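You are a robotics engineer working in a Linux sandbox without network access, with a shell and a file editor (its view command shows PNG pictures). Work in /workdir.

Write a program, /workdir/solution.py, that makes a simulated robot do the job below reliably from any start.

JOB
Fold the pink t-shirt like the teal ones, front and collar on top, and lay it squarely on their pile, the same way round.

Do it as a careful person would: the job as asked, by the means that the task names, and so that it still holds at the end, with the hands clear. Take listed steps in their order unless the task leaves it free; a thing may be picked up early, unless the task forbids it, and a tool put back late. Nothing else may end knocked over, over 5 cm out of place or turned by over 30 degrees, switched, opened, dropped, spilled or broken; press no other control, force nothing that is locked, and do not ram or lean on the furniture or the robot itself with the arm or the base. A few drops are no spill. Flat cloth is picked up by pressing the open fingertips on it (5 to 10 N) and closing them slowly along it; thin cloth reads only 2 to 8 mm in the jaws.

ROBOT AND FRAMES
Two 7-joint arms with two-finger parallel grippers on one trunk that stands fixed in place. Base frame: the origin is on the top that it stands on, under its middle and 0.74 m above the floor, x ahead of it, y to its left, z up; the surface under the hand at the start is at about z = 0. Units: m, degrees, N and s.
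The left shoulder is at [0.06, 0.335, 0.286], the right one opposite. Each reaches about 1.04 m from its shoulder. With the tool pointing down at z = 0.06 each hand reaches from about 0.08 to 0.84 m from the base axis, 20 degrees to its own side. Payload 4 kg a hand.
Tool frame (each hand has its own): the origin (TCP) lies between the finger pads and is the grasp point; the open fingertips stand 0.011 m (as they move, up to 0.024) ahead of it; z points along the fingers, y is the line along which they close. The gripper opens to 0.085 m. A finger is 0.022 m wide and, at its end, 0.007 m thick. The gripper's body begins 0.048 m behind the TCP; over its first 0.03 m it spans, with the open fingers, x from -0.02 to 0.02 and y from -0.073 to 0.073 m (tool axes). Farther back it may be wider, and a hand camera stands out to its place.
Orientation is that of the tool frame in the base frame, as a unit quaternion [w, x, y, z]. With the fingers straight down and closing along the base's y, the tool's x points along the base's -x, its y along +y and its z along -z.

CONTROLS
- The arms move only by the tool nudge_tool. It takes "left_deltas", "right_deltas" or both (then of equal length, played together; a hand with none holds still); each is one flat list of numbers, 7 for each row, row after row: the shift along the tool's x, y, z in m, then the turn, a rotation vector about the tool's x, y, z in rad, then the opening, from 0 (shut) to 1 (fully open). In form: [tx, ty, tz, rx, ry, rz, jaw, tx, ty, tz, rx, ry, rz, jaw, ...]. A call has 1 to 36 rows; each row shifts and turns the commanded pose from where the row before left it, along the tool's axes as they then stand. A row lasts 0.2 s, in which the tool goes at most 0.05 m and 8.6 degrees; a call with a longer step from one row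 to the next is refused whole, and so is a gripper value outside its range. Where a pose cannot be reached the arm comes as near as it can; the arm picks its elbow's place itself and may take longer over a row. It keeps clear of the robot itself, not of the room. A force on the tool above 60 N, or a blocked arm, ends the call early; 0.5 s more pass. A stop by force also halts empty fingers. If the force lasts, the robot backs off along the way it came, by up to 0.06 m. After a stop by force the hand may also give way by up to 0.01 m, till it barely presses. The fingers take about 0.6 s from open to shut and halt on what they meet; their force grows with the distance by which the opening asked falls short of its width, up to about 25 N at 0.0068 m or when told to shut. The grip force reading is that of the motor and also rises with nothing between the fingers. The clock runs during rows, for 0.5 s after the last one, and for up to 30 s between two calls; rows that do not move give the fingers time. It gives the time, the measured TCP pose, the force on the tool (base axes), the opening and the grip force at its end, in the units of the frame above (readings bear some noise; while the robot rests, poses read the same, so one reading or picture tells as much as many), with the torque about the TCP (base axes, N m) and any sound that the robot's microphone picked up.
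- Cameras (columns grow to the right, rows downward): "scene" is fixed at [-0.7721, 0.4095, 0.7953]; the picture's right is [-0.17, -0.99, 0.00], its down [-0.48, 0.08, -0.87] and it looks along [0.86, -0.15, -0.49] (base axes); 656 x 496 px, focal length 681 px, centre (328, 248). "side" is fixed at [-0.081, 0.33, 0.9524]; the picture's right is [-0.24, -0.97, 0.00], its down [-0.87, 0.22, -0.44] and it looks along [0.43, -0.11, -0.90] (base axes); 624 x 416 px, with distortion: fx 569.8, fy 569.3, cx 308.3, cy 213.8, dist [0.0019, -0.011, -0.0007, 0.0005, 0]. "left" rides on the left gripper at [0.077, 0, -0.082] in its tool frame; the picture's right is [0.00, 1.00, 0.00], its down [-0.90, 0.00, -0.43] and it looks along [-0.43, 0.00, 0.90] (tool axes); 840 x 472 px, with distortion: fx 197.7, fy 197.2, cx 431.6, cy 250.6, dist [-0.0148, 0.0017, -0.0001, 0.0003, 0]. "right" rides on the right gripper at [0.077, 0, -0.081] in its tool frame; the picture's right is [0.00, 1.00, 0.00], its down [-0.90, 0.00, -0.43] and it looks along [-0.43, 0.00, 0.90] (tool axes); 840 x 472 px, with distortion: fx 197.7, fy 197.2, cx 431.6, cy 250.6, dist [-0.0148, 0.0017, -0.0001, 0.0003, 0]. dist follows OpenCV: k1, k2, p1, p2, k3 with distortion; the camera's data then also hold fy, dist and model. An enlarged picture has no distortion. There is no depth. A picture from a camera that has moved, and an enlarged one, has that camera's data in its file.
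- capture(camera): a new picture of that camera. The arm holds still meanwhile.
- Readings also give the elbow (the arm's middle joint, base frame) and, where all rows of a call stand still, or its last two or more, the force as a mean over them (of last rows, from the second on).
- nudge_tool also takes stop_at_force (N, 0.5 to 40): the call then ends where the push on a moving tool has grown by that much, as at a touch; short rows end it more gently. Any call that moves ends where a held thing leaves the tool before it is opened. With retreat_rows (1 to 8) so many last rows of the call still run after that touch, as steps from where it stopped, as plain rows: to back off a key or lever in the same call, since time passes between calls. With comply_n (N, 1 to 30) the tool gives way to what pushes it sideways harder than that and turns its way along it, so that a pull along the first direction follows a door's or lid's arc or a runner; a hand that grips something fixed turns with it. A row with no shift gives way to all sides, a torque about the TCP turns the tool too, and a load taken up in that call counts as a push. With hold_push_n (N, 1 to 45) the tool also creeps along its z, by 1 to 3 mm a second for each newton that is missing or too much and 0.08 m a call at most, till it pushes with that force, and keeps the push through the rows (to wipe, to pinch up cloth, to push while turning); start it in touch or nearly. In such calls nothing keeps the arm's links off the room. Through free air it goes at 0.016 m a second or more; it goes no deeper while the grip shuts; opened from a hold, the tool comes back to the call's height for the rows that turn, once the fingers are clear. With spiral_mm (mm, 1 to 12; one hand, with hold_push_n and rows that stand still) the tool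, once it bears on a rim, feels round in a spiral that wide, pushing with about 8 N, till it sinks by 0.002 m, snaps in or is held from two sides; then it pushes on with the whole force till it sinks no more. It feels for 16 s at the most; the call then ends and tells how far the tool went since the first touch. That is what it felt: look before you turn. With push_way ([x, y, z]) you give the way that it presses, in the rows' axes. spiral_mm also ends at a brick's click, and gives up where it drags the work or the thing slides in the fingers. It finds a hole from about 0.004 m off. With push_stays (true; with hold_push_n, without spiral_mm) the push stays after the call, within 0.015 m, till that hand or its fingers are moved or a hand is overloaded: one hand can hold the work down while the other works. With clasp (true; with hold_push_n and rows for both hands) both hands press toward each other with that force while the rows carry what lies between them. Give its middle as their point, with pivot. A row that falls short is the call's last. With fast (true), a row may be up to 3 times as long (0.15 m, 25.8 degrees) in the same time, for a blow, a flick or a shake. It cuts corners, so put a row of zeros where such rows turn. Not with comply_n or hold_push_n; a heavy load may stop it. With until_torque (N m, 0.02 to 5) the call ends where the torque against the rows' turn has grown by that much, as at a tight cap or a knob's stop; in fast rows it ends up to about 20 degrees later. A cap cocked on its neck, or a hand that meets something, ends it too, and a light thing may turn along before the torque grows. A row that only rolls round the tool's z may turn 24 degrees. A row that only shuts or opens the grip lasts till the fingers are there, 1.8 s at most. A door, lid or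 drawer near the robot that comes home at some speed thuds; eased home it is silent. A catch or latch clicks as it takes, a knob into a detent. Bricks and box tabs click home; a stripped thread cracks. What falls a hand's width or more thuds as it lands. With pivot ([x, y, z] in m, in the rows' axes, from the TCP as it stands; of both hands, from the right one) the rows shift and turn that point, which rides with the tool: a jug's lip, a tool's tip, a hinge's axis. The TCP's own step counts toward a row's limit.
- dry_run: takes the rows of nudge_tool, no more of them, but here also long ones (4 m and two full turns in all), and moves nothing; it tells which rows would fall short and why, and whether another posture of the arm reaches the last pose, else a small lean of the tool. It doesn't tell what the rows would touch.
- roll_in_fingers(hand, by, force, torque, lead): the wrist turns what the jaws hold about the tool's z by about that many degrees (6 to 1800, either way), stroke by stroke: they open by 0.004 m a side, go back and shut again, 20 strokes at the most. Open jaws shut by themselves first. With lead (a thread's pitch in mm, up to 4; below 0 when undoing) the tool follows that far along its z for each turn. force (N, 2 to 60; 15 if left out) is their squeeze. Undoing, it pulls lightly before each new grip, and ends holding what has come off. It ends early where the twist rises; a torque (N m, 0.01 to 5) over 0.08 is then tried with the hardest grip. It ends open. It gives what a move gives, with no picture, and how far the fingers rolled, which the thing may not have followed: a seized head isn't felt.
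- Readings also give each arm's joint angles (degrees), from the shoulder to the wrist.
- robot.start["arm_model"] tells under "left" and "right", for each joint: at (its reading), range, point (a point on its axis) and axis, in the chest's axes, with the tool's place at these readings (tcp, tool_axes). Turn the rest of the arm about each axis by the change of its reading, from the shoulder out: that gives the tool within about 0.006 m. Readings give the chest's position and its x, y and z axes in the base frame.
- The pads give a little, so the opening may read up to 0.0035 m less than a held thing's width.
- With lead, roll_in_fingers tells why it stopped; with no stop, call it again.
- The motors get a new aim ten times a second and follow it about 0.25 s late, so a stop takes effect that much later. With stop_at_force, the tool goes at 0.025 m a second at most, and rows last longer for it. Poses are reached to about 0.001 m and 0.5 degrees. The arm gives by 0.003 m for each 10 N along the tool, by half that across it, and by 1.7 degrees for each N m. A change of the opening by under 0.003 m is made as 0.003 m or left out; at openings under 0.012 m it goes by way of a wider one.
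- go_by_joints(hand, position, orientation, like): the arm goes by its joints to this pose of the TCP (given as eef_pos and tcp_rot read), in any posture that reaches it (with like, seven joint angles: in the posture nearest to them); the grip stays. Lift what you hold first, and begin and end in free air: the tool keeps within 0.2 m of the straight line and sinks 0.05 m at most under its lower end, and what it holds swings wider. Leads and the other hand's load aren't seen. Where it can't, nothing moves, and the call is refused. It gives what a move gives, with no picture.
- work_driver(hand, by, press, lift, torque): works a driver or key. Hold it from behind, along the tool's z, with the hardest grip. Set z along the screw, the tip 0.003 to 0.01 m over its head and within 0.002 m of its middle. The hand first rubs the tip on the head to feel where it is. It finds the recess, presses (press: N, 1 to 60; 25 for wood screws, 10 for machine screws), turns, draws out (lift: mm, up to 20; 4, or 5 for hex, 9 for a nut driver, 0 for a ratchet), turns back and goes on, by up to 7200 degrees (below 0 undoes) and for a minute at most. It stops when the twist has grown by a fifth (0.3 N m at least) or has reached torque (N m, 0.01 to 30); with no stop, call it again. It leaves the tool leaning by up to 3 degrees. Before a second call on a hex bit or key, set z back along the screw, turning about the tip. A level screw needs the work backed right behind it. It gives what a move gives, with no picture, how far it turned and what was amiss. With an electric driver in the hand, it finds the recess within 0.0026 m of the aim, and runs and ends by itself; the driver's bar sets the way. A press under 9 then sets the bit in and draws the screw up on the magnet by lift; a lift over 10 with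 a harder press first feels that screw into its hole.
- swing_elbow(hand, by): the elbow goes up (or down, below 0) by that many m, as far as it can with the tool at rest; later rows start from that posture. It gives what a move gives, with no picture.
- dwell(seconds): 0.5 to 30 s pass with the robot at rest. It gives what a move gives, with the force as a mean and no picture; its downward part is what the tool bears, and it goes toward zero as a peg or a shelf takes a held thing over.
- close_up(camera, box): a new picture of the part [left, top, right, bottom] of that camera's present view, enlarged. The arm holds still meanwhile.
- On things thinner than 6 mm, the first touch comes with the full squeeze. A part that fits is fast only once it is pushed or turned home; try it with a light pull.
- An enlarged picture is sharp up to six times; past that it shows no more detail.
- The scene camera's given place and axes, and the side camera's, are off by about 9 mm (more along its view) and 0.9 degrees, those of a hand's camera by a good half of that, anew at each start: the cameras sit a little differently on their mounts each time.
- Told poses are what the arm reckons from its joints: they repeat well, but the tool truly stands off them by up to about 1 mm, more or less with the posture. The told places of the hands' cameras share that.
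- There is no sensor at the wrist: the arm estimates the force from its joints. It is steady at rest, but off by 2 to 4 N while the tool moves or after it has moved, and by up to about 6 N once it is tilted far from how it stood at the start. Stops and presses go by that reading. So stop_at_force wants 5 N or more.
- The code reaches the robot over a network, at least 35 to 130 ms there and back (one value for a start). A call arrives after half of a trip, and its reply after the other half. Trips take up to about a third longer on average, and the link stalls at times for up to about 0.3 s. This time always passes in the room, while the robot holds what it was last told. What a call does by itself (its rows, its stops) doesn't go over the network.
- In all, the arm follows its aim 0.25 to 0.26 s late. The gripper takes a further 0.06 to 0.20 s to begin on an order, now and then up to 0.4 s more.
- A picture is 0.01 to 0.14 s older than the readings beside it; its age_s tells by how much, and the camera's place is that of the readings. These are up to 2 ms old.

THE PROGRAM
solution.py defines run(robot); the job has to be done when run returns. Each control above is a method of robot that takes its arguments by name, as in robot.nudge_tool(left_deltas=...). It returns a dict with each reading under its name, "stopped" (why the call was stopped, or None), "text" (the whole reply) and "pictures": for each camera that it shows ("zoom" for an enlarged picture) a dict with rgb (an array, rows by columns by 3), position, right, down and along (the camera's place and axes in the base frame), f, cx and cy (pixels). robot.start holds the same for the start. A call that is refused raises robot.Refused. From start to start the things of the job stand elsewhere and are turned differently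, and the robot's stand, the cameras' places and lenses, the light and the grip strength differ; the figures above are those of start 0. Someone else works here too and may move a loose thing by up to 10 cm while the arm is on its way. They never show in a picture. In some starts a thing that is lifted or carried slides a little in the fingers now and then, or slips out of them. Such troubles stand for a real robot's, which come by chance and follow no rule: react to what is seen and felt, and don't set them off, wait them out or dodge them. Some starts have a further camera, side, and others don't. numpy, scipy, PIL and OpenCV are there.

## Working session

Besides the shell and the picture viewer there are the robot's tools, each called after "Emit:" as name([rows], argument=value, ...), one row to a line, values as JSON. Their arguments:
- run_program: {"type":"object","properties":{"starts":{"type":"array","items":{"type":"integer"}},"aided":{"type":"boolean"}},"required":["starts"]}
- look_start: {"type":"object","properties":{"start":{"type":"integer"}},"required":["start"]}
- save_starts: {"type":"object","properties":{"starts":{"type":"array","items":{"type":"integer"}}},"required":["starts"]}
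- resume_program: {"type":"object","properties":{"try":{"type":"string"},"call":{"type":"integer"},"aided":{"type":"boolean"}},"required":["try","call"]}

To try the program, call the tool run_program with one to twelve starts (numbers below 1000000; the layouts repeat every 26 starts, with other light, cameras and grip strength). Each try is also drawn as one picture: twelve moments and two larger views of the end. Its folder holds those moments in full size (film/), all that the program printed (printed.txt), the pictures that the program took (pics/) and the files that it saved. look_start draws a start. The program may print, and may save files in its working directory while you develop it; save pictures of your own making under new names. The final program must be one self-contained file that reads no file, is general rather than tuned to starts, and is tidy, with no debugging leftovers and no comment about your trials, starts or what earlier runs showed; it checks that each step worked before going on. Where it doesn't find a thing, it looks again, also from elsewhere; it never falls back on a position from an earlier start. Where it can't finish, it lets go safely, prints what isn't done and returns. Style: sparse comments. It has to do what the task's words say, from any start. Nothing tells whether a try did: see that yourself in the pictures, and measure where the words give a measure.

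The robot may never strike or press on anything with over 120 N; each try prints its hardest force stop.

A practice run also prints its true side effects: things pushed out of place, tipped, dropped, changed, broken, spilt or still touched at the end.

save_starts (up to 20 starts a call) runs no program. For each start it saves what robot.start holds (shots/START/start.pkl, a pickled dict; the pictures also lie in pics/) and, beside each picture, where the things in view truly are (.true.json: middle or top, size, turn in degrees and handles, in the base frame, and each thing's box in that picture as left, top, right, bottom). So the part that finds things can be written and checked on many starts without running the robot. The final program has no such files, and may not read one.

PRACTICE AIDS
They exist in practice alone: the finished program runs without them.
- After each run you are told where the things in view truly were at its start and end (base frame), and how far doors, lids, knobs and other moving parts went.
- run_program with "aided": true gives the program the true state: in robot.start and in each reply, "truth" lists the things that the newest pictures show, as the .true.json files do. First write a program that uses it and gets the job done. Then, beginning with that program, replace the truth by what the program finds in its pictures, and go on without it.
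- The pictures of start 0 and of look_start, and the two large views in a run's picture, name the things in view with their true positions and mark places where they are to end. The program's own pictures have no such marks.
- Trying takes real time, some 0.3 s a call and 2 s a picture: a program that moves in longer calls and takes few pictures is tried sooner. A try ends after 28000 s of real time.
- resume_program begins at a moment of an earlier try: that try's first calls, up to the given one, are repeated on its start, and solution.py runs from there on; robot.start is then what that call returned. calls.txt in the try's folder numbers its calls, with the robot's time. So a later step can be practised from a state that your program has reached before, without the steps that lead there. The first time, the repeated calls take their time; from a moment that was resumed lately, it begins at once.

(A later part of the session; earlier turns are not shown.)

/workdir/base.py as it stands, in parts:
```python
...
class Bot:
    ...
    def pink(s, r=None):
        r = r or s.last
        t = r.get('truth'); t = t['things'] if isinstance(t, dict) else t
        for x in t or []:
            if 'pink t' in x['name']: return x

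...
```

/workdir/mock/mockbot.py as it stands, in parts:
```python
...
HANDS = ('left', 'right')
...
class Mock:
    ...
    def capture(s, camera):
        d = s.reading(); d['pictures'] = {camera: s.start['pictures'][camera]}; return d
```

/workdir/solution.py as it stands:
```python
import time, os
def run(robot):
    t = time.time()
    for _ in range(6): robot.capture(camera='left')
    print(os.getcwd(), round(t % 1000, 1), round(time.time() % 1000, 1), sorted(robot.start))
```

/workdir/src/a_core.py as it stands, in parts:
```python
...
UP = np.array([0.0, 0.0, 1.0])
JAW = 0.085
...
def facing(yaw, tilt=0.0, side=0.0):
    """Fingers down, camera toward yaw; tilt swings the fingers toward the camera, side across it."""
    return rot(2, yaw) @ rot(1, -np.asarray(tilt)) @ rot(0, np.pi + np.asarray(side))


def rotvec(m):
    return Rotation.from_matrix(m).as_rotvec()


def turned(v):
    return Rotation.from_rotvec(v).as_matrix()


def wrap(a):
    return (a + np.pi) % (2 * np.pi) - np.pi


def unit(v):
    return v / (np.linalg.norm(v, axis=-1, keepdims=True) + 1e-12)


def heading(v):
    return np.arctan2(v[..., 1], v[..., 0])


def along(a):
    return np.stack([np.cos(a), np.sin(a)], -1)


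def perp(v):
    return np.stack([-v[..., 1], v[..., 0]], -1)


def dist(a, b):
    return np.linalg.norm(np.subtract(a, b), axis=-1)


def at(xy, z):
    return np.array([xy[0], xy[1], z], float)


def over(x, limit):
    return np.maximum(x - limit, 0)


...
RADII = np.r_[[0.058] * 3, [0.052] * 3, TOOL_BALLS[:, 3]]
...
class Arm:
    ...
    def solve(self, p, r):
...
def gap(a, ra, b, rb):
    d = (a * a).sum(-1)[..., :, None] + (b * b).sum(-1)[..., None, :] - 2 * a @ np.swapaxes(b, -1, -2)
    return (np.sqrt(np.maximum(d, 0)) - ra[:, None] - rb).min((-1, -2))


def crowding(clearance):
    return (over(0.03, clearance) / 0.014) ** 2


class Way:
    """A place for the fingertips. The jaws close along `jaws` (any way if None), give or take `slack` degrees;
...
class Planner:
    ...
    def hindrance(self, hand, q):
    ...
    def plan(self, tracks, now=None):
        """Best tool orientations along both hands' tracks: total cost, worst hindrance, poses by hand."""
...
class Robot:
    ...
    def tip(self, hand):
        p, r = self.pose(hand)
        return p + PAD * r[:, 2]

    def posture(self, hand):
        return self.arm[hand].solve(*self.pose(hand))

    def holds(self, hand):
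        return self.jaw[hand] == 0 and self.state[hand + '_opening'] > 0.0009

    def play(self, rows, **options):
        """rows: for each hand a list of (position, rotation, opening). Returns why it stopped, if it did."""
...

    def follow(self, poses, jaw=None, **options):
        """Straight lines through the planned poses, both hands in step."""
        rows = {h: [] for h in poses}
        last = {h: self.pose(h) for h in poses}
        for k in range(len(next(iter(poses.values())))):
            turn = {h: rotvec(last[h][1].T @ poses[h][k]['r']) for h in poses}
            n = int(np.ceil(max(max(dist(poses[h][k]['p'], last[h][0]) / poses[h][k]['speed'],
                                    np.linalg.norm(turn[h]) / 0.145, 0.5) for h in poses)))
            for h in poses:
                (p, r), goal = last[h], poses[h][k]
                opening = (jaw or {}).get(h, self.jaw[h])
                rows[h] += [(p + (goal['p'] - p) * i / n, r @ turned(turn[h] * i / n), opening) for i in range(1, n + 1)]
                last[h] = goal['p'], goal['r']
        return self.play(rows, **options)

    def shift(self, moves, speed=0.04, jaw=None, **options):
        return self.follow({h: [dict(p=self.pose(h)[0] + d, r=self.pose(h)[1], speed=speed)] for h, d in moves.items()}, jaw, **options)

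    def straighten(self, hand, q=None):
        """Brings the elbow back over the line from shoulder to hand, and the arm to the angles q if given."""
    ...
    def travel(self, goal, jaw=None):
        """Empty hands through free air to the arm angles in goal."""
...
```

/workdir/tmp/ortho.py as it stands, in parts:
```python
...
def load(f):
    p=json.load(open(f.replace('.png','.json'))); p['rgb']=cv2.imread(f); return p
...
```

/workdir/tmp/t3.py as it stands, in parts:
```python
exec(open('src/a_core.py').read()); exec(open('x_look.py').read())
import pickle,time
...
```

View /workdir/tmp/m.jpg

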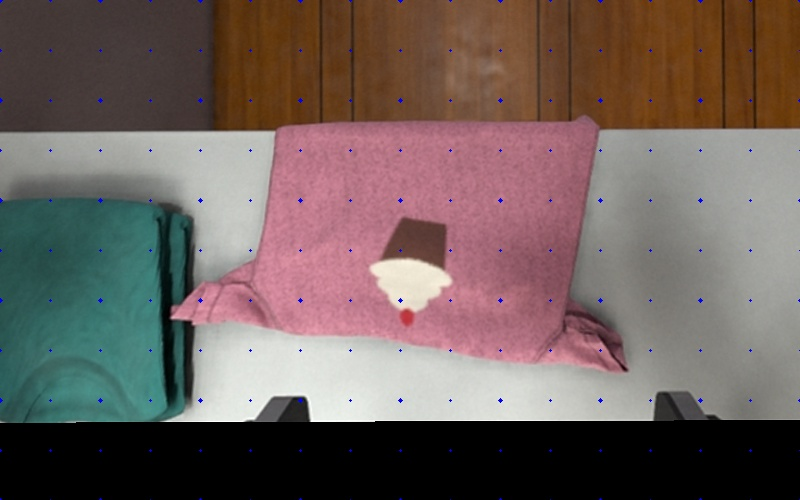

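```bash
cd /workdir; python - <<'EOF'
import re
s=open('src/a_core.py').read()
old=s[s.index("    def follow(self, poses"):s.index("    def shift(self")]
new='''    def rows(self, poses, jaw=None):
        """Straight lines through the planned poses, both hands in step."""
        rows = {h: [] for h in poses}
        last = {h: self.pose(h) for h in poses}
        for k in range(len(next(iter(poses.values())))):
            turn = {h: rotvec(last[h][1].T @ poses[h][k]['r']) for h in poses}
            n = int(np.ceil(max(max(dist(poses[h][k]['p'], last[h][0]) / poses[h][k]['speed'],
                                    np.linalg.norm(turn[h]) / 0.145, 0.5) for h in poses)))
            for h in poses:
                (p, r), goal = last[h], poses[h][k]
                opening = (jaw or {}).get(h, self.jaw[h])
                rows[h] += [(p + (goal['p'] - p) * i / n, r @ turned(turn[h] * i / n), opening) for i in range(1, n + 1)]
                last[h] = goal['p'], goal['r']
        return rows

    def follow(self, poses, jaw=None, **options):
        return self.play(self.rows(poses, jaw), **options)

'''
s=s.replace(old,new)
open('src/a_core.py','w').write(s)
EOF
cat > src/b_moves.py <<'EOF'


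# ---------------------------------------------------------------- handling cloth

def by_hand(steps):
    return {h: [s[h] for s in steps] for h in HANDS}


def part(poses, first, last=None):
    return {h: p[first:last] for h, p in poses.items()}


def bar(centre, angle, span, z, slack=30, **how):
    """Both hands on a level line; the angle runs from the right hand to the left."""
    return {h: Way(at(centre + s * along(angle) * span / 2, z), angle + np.pi / 2, slack, **how) for h, s in zip(HANDS, (1, -1))}


def natural(angle):
    return wrap(angle - np.pi / 2) + np.pi / 2


def lift_steps(grips, centre, angle, span, height, floor=0.0):
    """From a pinch at the grips (left, right) up to hanging at centre."""
    c0, a0, s0 = np.mean(grips, 0), natural(heading(grips[0] - grips[1])), dist(*grips)
    steps = [bar(c0, a0, s0, floor, 0, level=True), bar(c0, a0, s0, floor + 0.12)]
    count = max(2, int(np.ceil(abs(angle - a0) / 0.8)))
    for t in np.arange(1, count + 1) / count:
        steps.append(bar(c0 + (centre - c0) * t ** 1.3, a0 + (angle - a0) * t, s0 + (span - s0) * t, 0.12 + (height - 0.12) * t ** 0.5, 45))
    return steps


class Hands(Robot):
    def __init__(self, robot):
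        super().__init__(robot)
        self.mount = {}
        for h in HANDS:
            (p, r), cam = self.pose(h), robot.start['pictures'][h]
            self.mount[h] = r.T @ (cam['position'] - p), r.T @ np.array([cam['right'], cam['down'], cam['along']]).T

    def vantage(self, points):
        """Arm angles from which both hand cameras see the points."""
        centre, found = points.mean(0), {}
        for h, side in zip(HANDS, (1, -1)):
            dx, dy, z, yaw, tilt = (g.ravel() for g in np.meshgrid([-0.06, 0.02, 0.1], [0.04, 0.13, 0.22, 0.32], [0.26, 0.34, 0.42, 0.48],
                                                                   np.radians(np.arange(0, 360, 20)), [-0.4, -0.2, 0, 0.2, 0.4]))
            p, r = np.c_[centre[0] + dx, centre[1] + side * dy, z], facing(yaw, tilt)
            q = self.arm[h].solve(p, r)
            cost, balls = self.planner.hindrance(h, q)
            eye = p + r @ self.mount[h][0]
            ray = (points - eye[:, None]) @ (r @ self.mount[h][1])
            x, y = (ray[..., k] / np.maximum(ray[..., 2], 0.01) for k in (0, 1))
            cost = cost + 40 * (over(np.abs(x), 1.6) + over(-y, 1.15) + over(y, 0.1)).mean(1)
            cost = cost + 2.0 * (dist(eye[:, :2], centre[:2]) / eye[:, 2]) ** 2 + 1.5 * z + 0.05 * ((q - self.posture(h)) ** 2).sum(1)
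            keep = np.concatenate([np.flatnonzero(dy == d)[np.argsort(cost[dy == d])[:12]] for d in np.unique(dy)])
            found[h] = q[keep], cost[keep], balls[keep]
        (qa, ca, ba), (qb, cb, bb) = found['left'], found['right']
        total = ca[:, None] + cb + crowding(gap(ba[:, None], RADII, bb[None], RADII) - 0.04)
        i, j = np.unravel_index(total.argmin(), total.shape)
        return {'left': qa[i], 'right': qb[j]}

    def hover(self, poses, width, hands=HANDS):
        goal = {h: self.arm[h].solve(poses[h][0]['p'] + 0.07 * UP * (h in hands), poses[h][0]['r']) for h in HANDS}
        return self.travel(goal, {h: width / JAW for h in hands})

    def pinch(self, poses, width, hands=HANDS, thick=0.004, drift=None, count=7, push=7):
        """Presses the open fingertips on the cloth and shuts them; `drift` moves each hand meanwhile."""
        drift = drift or {h: np.zeros(3) for h in hands}
        down = {h: [dict(poses[h][0], p=poses[h][0]['p'] - drift[h] + (thick + 0.003) * UP, speed=0.03)] for h in hands}
        if self.follow(down, {h: width / JAW for h in hands}):
            return False
        shares = np.r_[np.zeros(3), np.arange(1, count + 1) / count, np.ones(2)]
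        rows = {}
        for h in hands:
            p, r = self.pose(h)
            rows[h] = [(p + t * drift[h] + 0.0004 * (k % 2) * r[:, 0], r, (1 - t) * width / JAW) for k, t in enumerate(shares)]
        self.play(rows, hold_push_n=push)
        return all(self.holds(h) for h in hands)

    def carry(self, poses):
        """Follows the poses for as long as a hand holds the cloth."""
        rows = self.rows(poses)
        while True:
            before = sum(self.holds(h) for h in HANDS)
            if not self.play(rows):
                return True
            if not 0 < sum(self.holds(h) for h in HANDS) < before:
                return False
            here = np.argmin(sum(dist([row[0] for row in rows[h]], self.pose(h)[0]) for h in rows))
            rows = part(rows, min(here + 1, len(rows['left']) - 1))

    def stretch(self, most):
        """Draws the hands apart until the cloth is taut, to `most` at the widest."""
        line = self.tip('left') - self.tip('right')
        out = unit(line * [1, 1, 0])
        room = (most - np.linalg.norm(line)) / 2
        if room > 0.002 and all(self.holds(h) for h in HANDS):
            if self.shift({'left': out * room, 'right': -out * room}, speed=0.004, stop_at_force=6) and all(self.holds(h) for h in HANDS):
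                self.note('taut')
                self.shift({'left': -out * 0.006, 'right': out * 0.006})
        return dist(self.tip('left'), self.tip('right'))

    def let_go(self, sweep=None, width=0.04):
        rows = {}
        for h in HANDS:
            p, r = self.pose(h)
            slide = np.zeros(3) if sweep is None else sweep[h]
            rows[h] = [(p + slide * t + 0.0004 * (k % 2) * UP, r, width / JAW) for k, t in enumerate((0, 0.1, 0.4, 0.7, 1))]
            rows[h] += [(p + slide + z * UP, r, width / JAW) for z in (0.02, 0.05, 0.09)]
        self.play(rows)

    def note(self, *words):
        pass
EOF
cat > x_exp.py <<'EOF'


import os, time, json
HALF, LENGTH = 0.158, 0.43
SIDE = np.array([[0.158, 0], [0.158, 0.13], [0.158, 0.25], [0.195, 0.235], [0.245, 0.315], [0.15, 0.40], [0.055, 0.43]]) - [0, 0.215]
SHAPE = np.vstack([SIDE, SIDE[::-1] * [-1, 1], [[0, -0.215]]])
K = dict(hem=np.array([0.142, 0.022 - 0.215]), cuff=np.array([0.205, 0.30 - 0.215]), sh=np.array([0.13, 0.38 - 0.215]), neck=np.array([0, 0.41 - 0.215]))
M = np.array([-1, 1])

def place(pts, pose):
    pose = np.asarray(pose); pts = np.asarray(pts)
    v = along(pose[..., 2]); u = -perp(v)
    if pose.ndim > 1: return pose[:, None, :2] + pts[None, :, :1] * u[:, None] + pts[None, :, 1:] * v[:, None]
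    return pose[:2] + pts[..., :1] * u + pts[..., 1:] * v

def local(pts, pose):
    v = along(pose[2]); d = np.asarray(pts)[..., :2] - pose[:2]
    return np.stack([d @ -perp(v), d @ v], -1)

class Exp(Hands):
    def __init__(s, robot, n):
        super().__init__(robot); s.n = n; s.t0 = time.time(); s.f = open('log.txt', 'w')
        s.far = 0.47 if n in (1, 8) else 0.515
        s.planner.walls = [(np.array([0, 1.0]), 0.57)]
        s.pink = s.pile = None; s.take(robot.start)
    def note(s, *a):
        st = s.state
        print(f"[{st['t']:.1f}|{time.time() - s.t0:.0f}]", *[np.round(x, 3).tolist() if isinstance(x, (np.ndarray, float)) else x for x in a],
              '| o', [round(st[h + '_opening'] * 1000, 1) for h in HANDS], 'tip', [s.tip(h).round(3).tolist() for h in HANDS],
              'F', [np.round(st[h + '_contact_force']).astype(int).tolist() for h in HANDS], 'q3', [st[h + '_joint angles'][2] for h in HANDS], st.get('stopped'), file=s.f, flush=True)
    def take(s, rep):
        for t in rep.get('truth', []):
            if 'own_corners' in t: s.pink = t
            elif 'teal' in t['name'] and t['centre'][2] > 0.025: s.pile = np.array([*t['centre'][:2], np.radians(t['yaw'] + 90)])
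    def snap(s, tag, *cams):
        for c in cams:
            if c in s.link.start['pictures']:
                rep = s.link.capture(camera=c); s.take(rep); s.save(tag + '_' + c, rep['pictures'][c])
    def save(s, name, p):
        s.count = getattr(s, 'count', 0) + 1; name = f'v{s.count:02d}_{name}'
        cv2.imwrite(name + '.jpg', p['rgb'][..., ::-1], [cv2.IMWRITE_JPEG_QUALITY, 95])
        json.dump({**{k: np.asarray(v).tolist() for k, v in p.items() if k != 'rgb'}, 'pink': s.pink, 'pile': s.pile.tolist()}, open(name + '.json', 'w'))
    def look(s, tag, centre=None, size=0.27):
        c = np.array(s.pink['centre'][:2] if centre is None else centre)
        pts = np.array([at(c + size * along(a), 0) for a in np.arange(8) * np.pi / 4])
        ok = s.travel(s.vantage(pts), {h: 1.0 for h in HANDS})
        for h in HANDS:
            p, r = s.pose(h); ray = (pts - p - r @ s.mount[h][0]) @ (r @ s.mount[h][1]); cam = s.link.start['pictures'][h]
            px = ray[:, :2] / ray[:, 2:] * cam['f'] + [cam['cx'], cam['cy']]
            box = np.r_[px.min(0) - 12, px.max(0) + 12].clip(0, [839, 471, 839, 471])
            rep = s.link.close_up(camera=h, box=[int(v) for v in box]); s.take(rep); s.save('L' + tag + '_' + h, rep['pictures']['zoom'])
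        s.note('look', tag, ok, {k: s.pink[k] for k in ('own_corners', 'neck', 'lies_open', 'top_z')})
    def room(s, p):
        d = p - s.pile[:2]; v = along(s.pile[2])
        pile = np.maximum(np.abs(d @ v) - 0.12, np.abs(d @ perp(v)) - 0.1)
        posts = np.min([dist(p, c) - r for c, r in (((0.06, 0.335), 0.05), ((0.06, -0.335), 0.05), ((0.01, 0), 0.06))], 0)
        edge = np.minimum(np.minimum(s.far - p[..., 0], p[..., 0] + 0.08), np.minimum(p[..., 1] + 0.41, s.pile[1] - p[..., 1]))
        return np.minimum(pile, posts), edge
    def best(s, options):
        out = [(s.planner.plan(by_hand(steps)), extra, info) for extra, steps, info in options]
        (cost, worst, poses), extra, info = min(out, key=lambda o: o[0][0] + o[1])
        return cost + extra, worst, poses, info
    def fold_options(s, pose, sgn, hem, cuff, jaws='u', k=0.8, w=0.092, width=0.035, short=False):
        for order in (1, -1):
            steps = []
            for t in ((0, 0.5, 1) if short else (0, 0.25, 0.5, 0.75, 1)):
                step = {}
                for h, (name, g) in zip(HANDS, (('hem', hem), ('cuff', cuff))[::order]):
                    ang = {'u': (90, 90), 'v': (0, 0), 'd': (45, 90), 'm': (0, 90)}[jaws][name == 'cuff']
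                    r = abs(g[0]) - w - 0.5 * width * np.sin(np.radians(ang))
                    x = g - [sgn * r * (1 - np.cos(np.pi * t)), 0]
                    step[h] = Way(at(place(x, pose), 0.012 * t + (k * r + 0.008) * np.sin(np.pi * t)), pose[2] + sgn * np.radians(ang), 0 if t == 0 else 15, t == 0, 0.015)
                steps.append(step)
            yield 0, steps, order
    def placements(s):
        g = np.stack(np.meshgrid(np.arange(0.2, 0.36, 0.01), np.arange(-0.26, 0.05, 0.015), np.radians(np.arange(0, 360, 15))), -1).reshape(-1, 3)
        edge_pts = np.vstack([SHAPE, (SHAPE + np.roll(SHAPE, 1, 0)) / 2, (3 * SHAPE + np.roll(SHAPE, 1, 0)) / 4, (SHAPE + 3 * np.roll(SHAPE, 1, 0)) / 4])
        things, edge = s.room(place(edge_pts, g))
        cost = (over(0.02, things.min(1)) / 0.012) ** 2 + (over(0.015, edge.min(1)) / 0.015) ** 2
        gp = place([K['hem'], K['cuff'], K['hem'] * M, K['cuff'] * M], g)
        cost += (over(0.05, s.room(gp)[0].min(1)) / 0.015) ** 2
        cand = [np.flatnonzero(g[:, 2] == a)[cost[g[:, 2] == a].argmin()] for a in np.unique(g[:, 2])]
        out = []
        for i in sorted(cand, key=lambda i: cost[i])[:14]:
            c = cost[i]
            for sgn in (1, -1): c += s.best(s.fold_options(g[i], sgn, K['hem'] * [sgn, 1], K['cuff'] * [sgn, 1], short=True))[0] / 2
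            c += 2 * over(abs(wrap(g[i][2] - s.pile[2] - np.pi)), 1.7) ** 2
            out.append((c, g[i]))
        out.sort(key=lambda o: o[0]); s.note('placements', [(round(c, 1), p.round(2).tolist()) for c, p in out[:8]])
        return out[:8]
    def spread(s, tag, grips, marks, known=True, width=0.035, thick=0.004, shake=False, count=7):
        grips, marks = np.array(grips), np.array(marks); span = dist(*marks)
        out = unit(perp(marks[0] - marks[1])); out *= np.sign(out @ marks.mean(0)); hang = ((marks.mean(0) - SHAPE) @ out).max() - width / 2
        def options():
            for c, pose in s.spots:
                for o in (1, -1):
                    ends = place(marks, pose)[::o]; E = ends.mean(0); d = place(out, pose) - pose[:2]; a = natural(heading(ends[0] - ends[1]))
                    E = E - d * width / 2
                    for drag in (0.12, 0.09, 0.06, 0.03):
                        S = E - d * (hang + drag); things, edge = s.room(S + np.outer([-0.12, 0, 0.12], along(a)))
                        if things.min() > -0.01 and edge.min() > -0.03: break
                    s0 = max(min(dist(*grips), span), 0.8 * span) if known else dist(*grips)
                    steps = lift_steps(grips[::o], S, a, s0, min(hang + 0.02, 0.5)); n = len(steps)
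                    steps += [bar(S + (E - S) * t, a, span, z, speed=0.03, slack=sl) for t, z, sl in ((0.1, hang - 0.02, 45), (0.5, hang * 0.5, 45), (0.92, 0.045, 15), (1, 0.012, 15))]
                    yield c * known + (0.12 - drag) * 40, steps, (n, a, drag, pose, o)
        cost, worst, poses, (n, a, drag, pose, o) = s.best(options())
        s.note(tag, 'plan', cost, worst, 'angle', np.degrees(a), 'drag', drag, 'hang', hang, 'span', span, pose, o)
        s.hover(poses, width); ok = s.pinch(poses, width, thick=thick, count=count); s.note(tag, 'pinched', ok)
        if not any(s.holds(h) for h in HANDS): s.let_go(); return False
        ok = s.carry(part(poses, 1, n)); s.note(tag, 'up', ok)
        got = s.stretch(span + (0.015 if known else 0.1)); s.note(tag, 'stretched', got)
        if shake:
            d = at(perp(along(a)), 0); rows = {h: [(s.pose(h)[0] + d * x, s.pose(h)[1], 0) for x in (0.06, -0.06, 0.06, -0.06, 0, 0)] for h in HANDS}
            s.play(rows, fast=True); s.note('shaken')
        s.snap(tag + 'hang', 'scene'); s.note('hang', {k: s.pink[k] for k in ('own_corners', 'neck')})
        for h, sg in zip(HANDS, (1, -1)):
            for p in poses[h][n:]: p['p'] = p['p'] + sg * at(along(a), 0) * (got - span) / 2
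        ok = s.carry(part(poses, n)); s.note(tag, 'laid', ok); s.let_go(); s.look(tag, pose[:2], 0.3)
        return ok
    def line(s, tag, grip, jaws, width=0.04):
        def options():
            for h, o in (HANDS, HANDS[::-1]):
                ways = [Way(at(grip, 0), jaws, 0, True), Way(at(grip, 0.15)), Way([0.3, 0.12, 0.5]), Way([0.3, -0.1, 0.27]), Way([0.3, -0.34, 0.02])]
                if h == 'left': ways[2:] = [Way([0.32, -0.3, 0.48]), Way([0.32, -0.1, 0.27]), Way([0.32, 0.12, 0.02])]
                if h == 'right': yield 0, [{h: w, o: Way([0.3, 0.42 if o == 'left' else -0.6, 0.25])} for w in ways], h
        cost, worst, poses, h = s.best(options()); s.note(tag, cost, worst, h)
        s.hover(poses, width, [h]); ok = s.pinch(poses, width, [h]); s.note(tag, 'pinched', ok)
        s.carry(part(poses, 1, 3)); s.snap(tag + 'hang', 'scene', 'left'); s.note('hang', {k: s.pink[k] for k in ('own_corners', 'neck')})
        s.carry(part(poses, 3)); s.let_go(); s.look(tag, (0.3, -0.1), 0.3)
    def pose_now(s):
        c = np.array(s.pink['own_corners'])[:, :2]; n = np.array(s.pink['neck'][:2]); m = c[:2].mean(0)
        v = unit(unit(n - m) + unit(perp(c[1] - c[0])) * np.sign(perp(c[1] - c[0]) @ (n - m)))
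        pose = np.r_[m + 0.215 * v, heading(v)]; l = local(c, pose)
        body = dist(c[0], c[1]) > 0.28 and dist(n, m) > 0.37
        return pose, l, body, l[0, 0] > 0
    def grip_pts(s, name):
        c = np.array(s.pink['own_corners'])[:, :2]; mid = np.array(s.pink['centre'][:2]); pose, l, body, down = s.pose_now()
        if name == 'sh': return place([K['sh'], K['sh'] * M], pose)[::1 if down else -1], [K['sh'], K['sh'] * M]
        v = along(pose[2])
        hem = [c[i] + (unit(c[1 - i] - c[i]) * 0.016 + unit(perp(c[1] - c[0])) * np.sign(perp(c[1] - c[0]) @ (mid - c[0])) * 0.022) for i in (0, 1)]
        cuff = [c[i] + 0.012 * unit(mid - c[i]) - 0.012 * v for i in (3, 2)]
        if name == 'hem': return hem, [K['hem'], K['hem'] * M]
        if name == 'cuffs': return cuff, [K['cuff'], K['cuff'] * M]
        i = int(dist(hem[1], cuff[1]) > dist(hem[0], cuff[0])); m = M if i else 1
        return [hem[i], cuff[i]], [K['hem'] * m, K['cuff'] * m]
    def side_folds(s, jaws, k, sweep, width):
        pose, l, body, down = s.pose_now(); s.note('flat', pose, l)
        for sgn in (1, -1):
            c = local(s.pink['own_corners'], pose); hem = c[:2][np.argmax(c[:2, 0] * sgn)]; cuff = c[2:][np.argmax(c[2:, 0] * sgn)]
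            if sgn < 0:
                pose = np.r_[place(np.array([hem[0] + HALF, hem[1] + 0.215]), pose), pose[2]]
                c = local(s.pink['own_corners'], pose); hem = c[:2][np.argmax(c[:2, 0] * sgn)]; cuff = c[2:][np.argmax(c[2:, 0] * sgn)]
            hem = hem + {'u': [-sgn * (width / 2 + 0.005), 0.014], 'v': [-sgn * 0.012, width / 2 + 0.005], 'm': [-sgn * 0.012, width / 2 + 0.005], 'd': [-sgn * 0.02, 0.02]}[jaws]
            cuff = cuff + [-sgn * 0.012, -0.028]
            cost, worst, poses, order = s.best(s.fold_options(pose, sgn, hem, cuff, jaws, k, width=width)); s.note('fold', sgn, cost, worst, hem, cuff)
            s.hover(poses, width); ok = s.pinch(poses, width); s.note('fold pinched', ok)
            s.carry(part(poses, 1)); s.note('folded'); s.snap(f'fold{sgn}', HANDS[order < 0], 'scene')
            inward = at(sgn * perp(along(pose[2])), 0)
            s.let_go({h: inward * sweep for h in HANDS}, width); s.look(f'fold{sgn}', pose[:2])
            if sgn > 0: after = pose
        n = local(s.pink['neck'], pose)
        return np.r_[place(np.array([n[0], 0]), pose), pose[2]]
    def zlay(s, pose, width=0.04):
        g = np.array([[0.07, 0.385 - 0.215], [-0.07, 0.385 - 0.215]]); hang = 0.385 - width / 2; top = 0.042
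        def options():
            c, d = s.pile[:2], along(s.pile[2]); a = natural(s.pile[2] + np.pi / 2)
            for o in (1, -1):
                gr = place(g, pose)[::o]
                a1 = natural(heading(place(g, [0, 0, s.pile[2] + np.pi])[::o][0] - place(g, [0, 0, s.pile[2] + np.pi])[::o][1]))
                steps = lift_steps(gr, c + 0.10 * d, a1, 0.14, top + hang + 0.04); n = len(steps)
                steps += [bar(c + x * d, a1, 0.14, top + z, 15, speed=0.025) for x, z in ((0.10, hang + 0.005), (-0.01, hang - 0.095), (-0.115, hang - 0.21), (-0.02, 0.09), (0.055, 0.02))]
                yield 0, steps, n
        cost, worst, poses, n = s.best(options()); s.note('zlay', cost, worst)
        s.hover(poses, width); ok = s.pinch(poses, width, thick=0.01); s.note('z pinched', ok)
        s.carry(part(poses, 1, n)); s.snap('zhang', 'scene', 'side', 'left'); s.note('hang', {k: s.pink[k] for k in ('own_corners', 'neck')})
        s.carry(part(poses, n, n + 3)); s.snap('zturn', 'scene', 'side'); s.note('turn', {k: s.pink[k] for k in ('own_corners', 'neck')})
        s.carry(part(poses, n + 3)); s.note('z laid'); s.let_go({h: at(along(s.pile[2]), 0) * 0.02 for h in HANDS}); s.look('z', s.pile[:2], 0.18)
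    def half(s, pose, width=0.04):
        g = np.array([[0.07, 0.385 - 0.215], [-0.07, 0.385 - 0.215]]); r = 0.385 - width / 2 - 0.203; v = along(pose[2])
        def options():
            for o in (1, -1):
                gr = place(g, pose)[::o]; a = natural(heading(gr[0] - gr[1]))
                yield 0, [bar(gr.mean(0) - v * r * (1 - np.cos(np.pi * t)), a, 0.14, 0.02 * t + 0.75 * r * np.sin(np.pi * t), 15 * (t > 0), level=t == 0, speed=0.025) for t in (0, 0.25, 0.5, 0.75, 1)], o
        cost, worst, poses, o = s.best(options()); s.note('half', cost, worst)
        s.hover(poses, width); ok = s.pinch(poses, width, thick=0.01); s.note('half pinched', ok)
        s.carry(part(poses, 1)); s.let_go({h: at(-v, 0) * 0.02 for h in HANDS}); s.look('half', pose[:2], 0.2)
        return np.r_[place(np.array([0, 0.203 + width / 2 - 0.215 - 0.11]), pose), pose[2] + np.pi]
    def transfer(s, pose, floor=0.0, width=0.04):
        g = np.array([[0.07, -0.11 + 0.028], [-0.07, -0.11 + 0.028]]); hang = 0.2 - width / 2; top = 0.042
        def options():
            c, d = s.pile[:2], along(s.pile[2])
            for o in (1, -1):
                gr = place(g, pose)[::o]; e = place(g, s.pile)[::o]; a1 = natural(heading(e[0] - e[1]))
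                steps = lift_steps(gr, c + 0.135 * d, a1, 0.14, top + hang + 0.04, floor); n = len(steps)
                steps += [bar(c + x * d, a1, 0.14, top + z, 15, speed=0.025) for x, z in ((0.135, hang), (0.03, hang * 0.5), (-0.05, 0.035), (-0.07, 0.015))]
                yield 0, steps, n
        cost, worst, poses, n = s.best(options()); s.note('transfer', cost, worst)
        s.hover(poses, width); ok = s.pinch(poses, width, thick=0.016); s.note('t pinched', ok)
        s.carry(part(poses, 1, n)); s.snap('thang', 'scene', 'side', 'left'); s.note('hang', {k: s.pink[k] for k in ('own_corners', 'neck')})
        s.carry(part(poses, n)); s.note('t laid'); s.let_go(); s.look('t', s.pile[:2], 0.18)

#        heap     final lays      jaws k   sweep width  end
VARIANTS = {1: ('cs3', ['hem'], 'u', 0.8, 0.02, 0.035, 'z'), 2: ('cs3', ['hem'], 'v', 0.8, 0.01, 0.035, 'z'), 4: ('cs3', ['hem', 'sh'], 'u', 0.6, 0.02, 0.025, 'c'),
            5: ('cs3', ['hem', 'side'], 'm', 0.8, 0.02, 0.03, 'z'), 7: ('s3s2', ['hem'], 'u', 1.0, 0.0, 0.03, 'z'), 13: ('s3s2', ['hem'], 'v', 0.6, 0.0, 0.03, 'c'),
            14: ('s3s2', ['hem', 'sh'], 'd', 0.8, 0.02, 0.035, 'z'), 17: ('cs3', ['side'], 'u', 0.8, 0.03, 0.03, 'z'), 19: ('c', ['hem'], 'm', 0.8, 0.02, 0.035, 'z'),
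            21: ('s3', ['hem'], 'd', 0.8, 0.02, 0.03, 'c'), 23: ('cs2', ['hem'], 'v', 1.0, 0.02, 0.025, 'z'), 24: ('cs3!', ['hem'], 'm', 0.6, 0.02, 0.03, 'c')}

def run(robot):
    n = getattr(robot, 'number', None) or int(os.getcwd().split('start')[-1])
    heap, lays, jaws, k, sweep, width, end = VARIANTS[n % 26]; lays = list(lays)
    s = Exp(robot, n % 26)
    goal = {h: s.arm[h].solve(at((0.33, y), 0.42), facing(-2.5 * y, -0.2)) for h, y in zip(HANDS, (0.16, -0.16))}
    for h in sorted(HANDS, key=lambda h: abs(s.tip(h)[1])): s.straighten(h, goal[h])
    s.snap('first', 'left', 'right'); s.spots = s.placements(); s.look('heap', size=0.16)
    c = np.array(s.pink['centre'][:2]); hp = np.r_[c, heading(np.array(s.pink['neck'][:2]) - c)]
    tips = dict(c=place(np.array([0.005, 0.10]), hp), s3=place(np.array([-0.070, -0.078]), hp), s2=place(np.array([0.097, 0.022]), hp))
    marks = dict(c=K['neck'], s3=K['cuff'], s2=K['cuff'] * M)
    names = {'cs3': ('c', 's3'), 's3s2': ('s3', 's2'), 'cs2': ('c', 's2'), 'c': ('c',), 's3': ('s3',)}[heap.strip('!')]
    if len(names) == 2: s.spread('heap', [tips[x] for x in names], [marks[x] for x in names], False, 0.04, 0.006, '!' in heap)
    else: s.line('heap', tips[names[0]], heading(tips[names[0]] - c) + np.pi / 2)
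    for i in range(4):
        pose, l, body, down = s.pose_now(); cs = np.array(s.pink['own_corners'])
        s.note('state', body, down, l)
        if not lays and body and down: break
        if i == 3 or time.time() - s.t0 > 1700: break
        name = lays[0] if lays else 'hem'
        if name == 'sh' and not body: name = 'hem'
        if name == 'hem' and dist(cs[0], cs[1]) < 0.17: name = 'cuffs' if dist(cs[2], cs[3]) > 0.25 else 'side'
        if lays and name == lays[0]: lays.pop(0)
        s.spread(f'{name}{i}', *s.grip_pts(name), count=5 if n % 2 else 7)
    if not body: print('not flat'); return
    pose = s.side_folds(jaws, k, sweep, width)
    if end == 'z': s.zlay(pose)
    else: s.transfer(s.half(pose))
    print('done', round(time.time() - s.t0))
EOF
cat >> mock/mockbot.py <<'EOF'
    def close_up(s, camera, box):
        assert box[2] > box[0] and box[3] > box[1]
        d = s.reading(); d['pictures'] = {'zoom': s.start['pictures'][camera]}; return d
EOF
cat > mock/try_exp.py <<'EOF'
import sys,os,json,glob; sys.path[:0]=['/workdir','/workdir/mock']; os.makedirs('/workdir/tmp/mk',exist_ok=True); os.chdir('/workdir/tmp/mk')
import solution as S, mockbot, time, numpy as np
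class M(mockbot.Mock):
    def __init__(s,n):
        super().__init__(n); s.number=n; s.cloth=1; T={}
        for f in glob.glob(f'/workdir/shots/{n}/pics/*.true.json'):
            j=json.load(open(f)); j=j if isinstance(j,list) else j.get('things',j)
            for t in j: T[t['name']+str(t['centre'][2]>0.025)]=t
        s.truth=list(T.values()); s.start['truth']=s.truth; s.grabs=0
    def reading(s,stopped=None): return dict(super().reading(stopped),truth=s.truth)
    def moved(s,jaws,o):
        for h,j in jaws.items():
            if j==0 and s.open[h]>0.0041:
                s.grabs+=1; pose=np.array([0.27,-0.1,-1.57]); t=[t for t in s.truth if 'own_corners' in t][0]
                t['own_corners']=[[*p,0] for p in S.place(np.array([[.158,-.215],[-.158,-.215],[-.22,.115],[.22,.115]]),pose).tolist()]; t['neck']=[*S.place(np.array([0,.2]),pose),0]; t['centre']=[.27,-.1,0]
            s.open[h]=max(j*0.085,0.004)
for n in map(int,sys.argv[1:]):
    m=M(n); t=time.time(); S.run(m); print(n,'robot',round(m.t),'real',round(time.time()-t,1))
    print(''.join(l.split('| o')[0][:230]+'\n' for l in open('log.txt') if any(w in l for w in ('plan','fold 1','fold -1','zlay','half ','transfer','placements')) and 'pinched' not in l and 'look' not in l))
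EOF
cat src/a_core.py src/b_moves.py x_exp.py > solution.py; python mock/try_exp.py 2 4 19
```

```text
done 5
2 robot 158 real 4.7
[14.7|1] placements [(np.float64(0.8), [0.27, -0.14, 5.76]), (np.float64(1.0), [0.28, -0.12, 6.02]), (np.float64(1.5), [0.29, -0.14, 1.83]), (np.float64(1.7), [0.24, -0.11, 0.79]), (np.float64(1.7), [0.28, -0.12, 4.45]), (np.float
[16.5|2] heap plan 10.255 0.077 angle -73.217 drag 0.06 hang 0.416 span 0.233 [0.24, -0.11, 0.785] -1 
[49.6|4] hem0 plan 9.159 0.133 angle 195.0 drag 0.12 hang 0.39 span 0.284 [0.29, -0.14, 1.833] -1 
[84.1|4] fold 1 5.868 2.762 [0.146, -0.192] [0.208, 0.087] 
[104.0|4] fold -1 0.397 0.0 [-0.146, -0.192] [-0.208, 0.087] 
[124.3|5] zlay 15.088 5.317 

done 6
4 robot 190 real 6.1
[14.7|1] placements [(np.float64(0.8), [0.27, -0.14, 5.76]), (np.float64(1.0), [0.28, -0.12, 6.02]), (np.float64(1.7), [0.24, -0.11, 0.79]), (np.float64(1.7), [0.28, -0.12, 4.45]), (np.float64(1.9), [0.26, -0.15, 5.5]), (np.float6
[16.5|2] heap plan 10.511 0.08 angle -73.217 drag 0.06 hang 0.416 span 0.233 [0.24, -0.11, 0.785] -1 
[49.5|4] hem0 plan 9.518 0.09 angle 135.0 drag 0.09 hang 0.39 span 0.284 [0.24, -0.11, 0.785] -1 
[76.9|5] sh1 plan 7.554 0.008 angle 165.0 drag 0.12 hang 0.362 span 0.26 [0.28, -0.125, 4.451] 1 
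[100.1|5] fold 1 6.161 4.257 [0.141, -0.201] [0.208, 0.087] 
[121.2|6] fold -1 0.355 0.0 [-0.14, -0.201] [-0.208, 0.087] 
[139.6|6] half 1.641 0.003 
[162.5|6] transfer 5.966 0.175 

done 3
19 robot 153 real 3.0
[14.4|1] placements [(np.float64(0.8), [0.27, -0.14, 5.76]), (np.float64(1.0), [0.28, -0.12, 6.02]), (np.float64(1.6), [0.29, -0.14, 1.83]), (np.float64(1.7), [0.24, -0.11, 0.79]), (np.float64(1.7), [0.28, -0.12, 4.45]), (np.float
[47.5|2] hem0 plan 9.513 0.09 angle 135.0 drag 0.09 hang 0.39 span 0.284 [0.24, -0.11, 0.785] -1 
[74.6|2] fold 1 4.828 0.654 [0.146, -0.192] [0.208, 0.087] 
[101.1|3] fold -1 0.407 0.0 [-0.146, -0.192] [-0.208, 0.087] 
[123.8|3] zlay 14.415 5.331 
```

```bash
cd /workdir; python - <<'EOF'
s=open('x_exp.py').read()
s=s.replace("yield c * known + (0.12 - drag) * 40, steps","yield c * known + (0.12 - drag) * 40 + sum(over(abs(x - np.pi / 2), 1.9) for x in (a, natural(heading(grips[::o][0] - grips[::o][1])))) * 20, steps")
s=s.replace("s.note('zlay', cost, worst)","s.note('zlay', cost, worst, [[round(float(s.planner.hindrance(h, p['q'])[0]), 1) for p in poses[h]] for h in HANDS], np.degrees(poses['left'][-1]['q']).round())")
open('x_exp.py','w').write(s)
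EOF
cat src/a_core.py src/b_moves.py x_exp.py > solution.py; python mock/try_exp.py 1 2 5 7 13 14 17 21 23 24 | grep -v placements | cut -c1-220
```

```text
MOCK: short right 0.0 [179. -36. 101.  58.  33.  96.  58.]
MOCK: short right 0.0 [183. -39. 101.  51.  37.  98.  67.]
MOCK: short right 0.0 [188. -42. 101.  42.  41. 101.  77.]
MOCK: short right 0.0 [188. -42. 101.  41.  41. 101.  78.]
MOCK: short right 0.0 [188. -43. 101.  41.  41. 101.  78.]
MOCK: short right 0.0 [188. -43. 101.  41.  41. 102.  79.]
MOCK: short right 0.0 [188. -43. 101.  40.  41. 102.  79.]
MOCK: short right 0.0 [187. -43. 101.  40.  41. 102.  80.]
MOCK: short right 0.0 [187. -43. 101.  40.  41. 102.  80.]
MOCK: short right 0.0 [187. -43. 101.  39.  41. 102.  81.]
MOCK: short right 0.0 [187. -43. 101.  39.  41. 103.  81.]
MOCK: short right 0.0 [187. -44. 102.  38.  42. 103.  82.]
MOCK: short right 0.0 [187. -44. 102.  38.  42. 103.  82.]
MOCK: short right 0.0 [186. -44. 102.  37.  42. 103.  83.]
MOCK: short right 0.0 [186. -44. 102.  37.  42. 104.  83.]
MOCK: short right 0.0 [186. -44. 102.  37.  42. 104.  84.]
MOCK: short right 0.0 [186. -44. 102.  36.  42. 104.  84.]
MOCK: short right 0.0 [186. -44. 102.  36.  42. 104.  85.]
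MOCK: short right 0.0 [186. -45. 102.  35.  42. 105.  85.]
MOCK: short right 0.0 [186. -45. 102.  34.  43. 105.  86.]
MOCK: short right 0.0 [186. -45. 102.  34.  43. 105.  86.]
MOCK: short right 0.0 [177. -43.  99.  48.  39.  99.  83.]
done 4
1 robot 165 real 4.5
[20.1|2] heap plan 13.581 0.653 angle 136.783 drag 0.03 hang 0.416 span 0.233 [0.25, -0.11, 4.451] -1 
[55.4|4] hem0 plan 11.886 0.141 angle 195.0 drag 0.12 hang 0.39 span 0.284 [0.27, -0.17, 1.833] -1 
[91.2|4] fold 1 6.229 4.28 [0.136, -0.201] [0.208, 0.087] 
[112.0|4] fold -1 0.36 0.0 [-0.135, -0.201] [-0.208, 0.087] 
[130.7|4] zlay 14.186 1.146 [[0.0, 0.0, 0.0, 0.2, 0.0, 0.0, 0.0, 0.0, 0.0], [0.0, 0.0, 0.0, 0.1, 0.2, 0.3, 0.1, 0.1, 0.0]] [-71.0, 31.0, 138.0, 38.0, 42.0, -11.0] 

done 5
2 robot 154 real 4.6
[16.5|2] heap plan 11.082 0.46 angle 166.783 drag 0.03 hang 0.416 span 0.233 [0.29, -0.14, 1.833] 1 
[44.4|4] hem0 plan 9.159 0.133 angle 195.0 drag 0.12 hang 0.39 span 0.284 [0.29, -0.14, 1.833] -1 
[81.0|4] fold 1 5.868 2.762 [0.146, -0.192] [0.208, 0.087] 
[101.0|4] fold -1 0.397 0.0 [-0.146, -0.192] [-0.208, 0.087] 
[121.3|4] zlay 15.088 5.317 [[0.7, 0.0, 0.0, 0.0, 0.0, 0.0, 0.0, 0.0, 0.0], [2.0, 0.0, 0.0, 0.0, 0.0, 0.0, 0.0, 0.0, 0.0]] [17.0, 22.0, 136.0, 10.0, 36.0, -76.0] 

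done 6
5 robot 189 real 5.6
[18.3|2] heap plan 10.484 0.462 angle 166.783 drag 0.03 hang 0.416 span 0.233 [0.29, -0.14, 1.833] 1 
[44.5|3] hem0 plan 9.104 0.133 angle 195.0 drag 0.12 hang 0.39 span 0.284 [0.29, -0.14, 1.833] -1 
[80.9|5] side1 plan 17.344 5.028 angle 152.231 drag 0.06 hang 0.425 span 0.285 [0.28, -0.125, 6.021] 1 
[112.1|5] fold 1 4.973 0.721 [0.146, -0.195] [0.208, 0.087] 
[136.4|5] fold -1 0.418 0.0 [-0.146, -0.195] [-0.208, 0.087] 
[159.4|5] zlay 15.158 5.324 [[0.7, 0.0, 0.0, 0.0, 0.0, 0.0, 0.0, 0.0, 0.0], [2.0, 0.0, 0.0, 0.0, 0.0, 0.0, 0.0, 0.0, 0.0]] [26.0, 24.0, 135.0, -2.0, 39.0, -58.0] 

MOCK: short left 0.0 [  40.   22.  -20.  132.   16.   28. -177.]
MOCK: short left 0.0 [  49.  -27.   20.   98.   25.  117. -114.]
MOCK: short left 0.0 [  48.  -30.   21.   98.   30.  119. -114.]
done 4
7 robot 165 real 4.4
[18.3|2] heap plan 6.372 0.402 angle -15.0 drag 0.12 hang 0.28 span 0.41 [0.28, -0.125, 4.451] -1 
[55.1|3] hem0 plan 9.047 0.133 angle 195.0 drag 0.12 hang 0.39 span 0.284 [0.29, -0.14, 1.833] -1 
[90.8|4] fold 1 5.802 4.286 [0.138, -0.201] [0.208, 0.087] 
[114.6|4] fold -1 0.431 0.0 [-0.138, -0.201] [-0.208, 0.087] 
[133.4|4] zlay 18.372 5.245 [[0.8, 0.0, 0.0, 0.0, 0.0, 0.0, 0.0, 0.0, 0.0, 0.0], [2.0, 0.0, 0.0, 0.0, 0.0, 0.0, 0.0, 0.0, 0.0, 0.0]] [2.0, 39.0, 127.0, 30.0, 54.0, -128.0] 

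done 5
13 robot 179 real 4.6
[16.7|2] heap plan 9.653 0.228 angle -15.0 drag 0.12 hang 0.28 span 0.41 [0.28, -0.125, 4.451] -1 
[54.7|4] hem0 plan 9.331 0.133 angle 195.0 drag 0.12 hang 0.39 span 0.284 [0.29, -0.14, 1.833] -1 
[87.1|4] fold 1 5.766 2.765 [0.146, -0.195] [0.208, 0.087] 
[106.9|4] fold -1 0.334 0.0 [-0.146, -0.195] [-0.208, 0.087] 
[127.0|4] half 1.642 0.003 
[150.2|4] transfer 4.51 0.175 

done 6
14 robot 186 real 5.8
[18.3|2] heap plan 6.797 0.094 angle -15.0 drag 0.06 hang 0.28 span 0.41 [0.29, -0.14, 4.451] -1 
[56.4|4] hem0 plan 10.069 0.143 angle 195.0 drag 0.09 hang 0.39 span 0.284 [0.29, -0.14, 1.833] -1 
[89.4|5] sh1 plan 8.392 0.007 angle 165.0 drag 0.06 hang 0.362 span 0.26 [0.29, -0.14, 4.451] 1 
[113.4|5] fold 1 6.362 4.28 [0.138, -0.195] [0.208, 0.087] 
[138.5|5] fold -1 0.37 0.0 [-0.138, -0.195] [-0.208, 0.087] 
[158.0|6] zlay 14.412 5.296 [[0.7, 0.0, 0.0, 0.0, 0.0, 0.0, 0.0, 0.0, 0.0, 0.0], [2.0, 0.0, 0.0, 0.0, 0.0, 0.0, 0.0, 0.0, 0.0, 0.0]] [6.0, 32.0, 128.0, -5.0, 50.0, -93.0] 

MOCK: short right 0.0 [ 52. -19.   2. 146. -19.  53.  -8.]
MOCK: short right 0.0001 [ 50. -15.   9. 148. -17.  51.   1.]
MOCK: short right 0.0001 [ 48. -10.  17. 150. -16.  49.  11.]
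MOCK: short right 0.0001 [ 46.  -4.  25. 151. -15.  46.  22.]
MOCK: short right 0.0 [ 42.   3.  31. 151. -16.  44.  34.]
MOCK: short right 0.0001 [ 36.  11.  35. 151. -18.  41.  45.]
MOCK: short right 0.0001 [ 31.  18.  36. 149. -21.  40.  54.]
MOCK: short right 0.0001 [ 25.  25.  35. 147. -23.  38.  61.]
done 4
17 robot 154 real 4.1
[16.6|2] heap plan 11.117 0.437 angle 31.783 drag 0.12 hang 0.416 span 0.233 [0.27, -0.14, 5.76] 1 
[53.1|3] side0 plan 17.432 5.128 angle 152.231 drag 0.06 hang 0.425 span 0.285 [0.28, -0.125, 6.021] 1 
[83.9|4] fold 1 6.192 4.246 [0.138, -0.201] [0.208, 0.087] 
[105.2|4] fold -1 0.378 0.0 [-0.138, -0.201] [-0.208, 0.087] 
[124.1|4] zlay 13.92 5.342 [[0.7, 0.0, 0.0, 0.0, 0.0, 0.0, 0.0, 0.0, 0.0, 0.0], [2.0, 0.0, 0.0, 0.0, 0.0, 0.0, 0.0, 0.0, 0.0, 0.0]] [14.0, 24.0, 132.0, -1.0, 39.0, -92.0] 
Traceback (most recent call last):
  File "/workdir/mock/try_exp.py", line 18, in <module>
    m=M(n); t=time.time(); S.run(m); print(n,'robot',round(m.t),'real',round(time.time()-t,1))
                           ~~~~~^^^
  File "/workdir/solution.py", line 668, in run
    s.snap('first', 'left', 'right'); s.spots = s.placements(); s.look('heap', size=0.16)
    ~~~~~~^^^^^^^^^^^^^^^^^^^^^^^^^^
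  File "/workdir/solution.py", line 492, in snap
    rep = s.link.capture(camera=c); s.take(rep); s.save(tag + '_' + c, rep['pictures'][c])
                                                 ~~~~~~^^^^^^^^^^^^^^^^^^^^^^^^^^^^^^^^^^^
  File "/workdir/solution.py", line 496, in save
    json.dump({**{k: np.asarray(v).tolist() for k, v in p.items() if k != 'rgb'}, 'pink': s.pink, 'pile': s.pile.tolist()}, open(name + '.json', 'w'))
                                                                                                          ^^^^^^^^^^^^^
AttributeError: 'NoneType' object has no attribute 'tolist'
```

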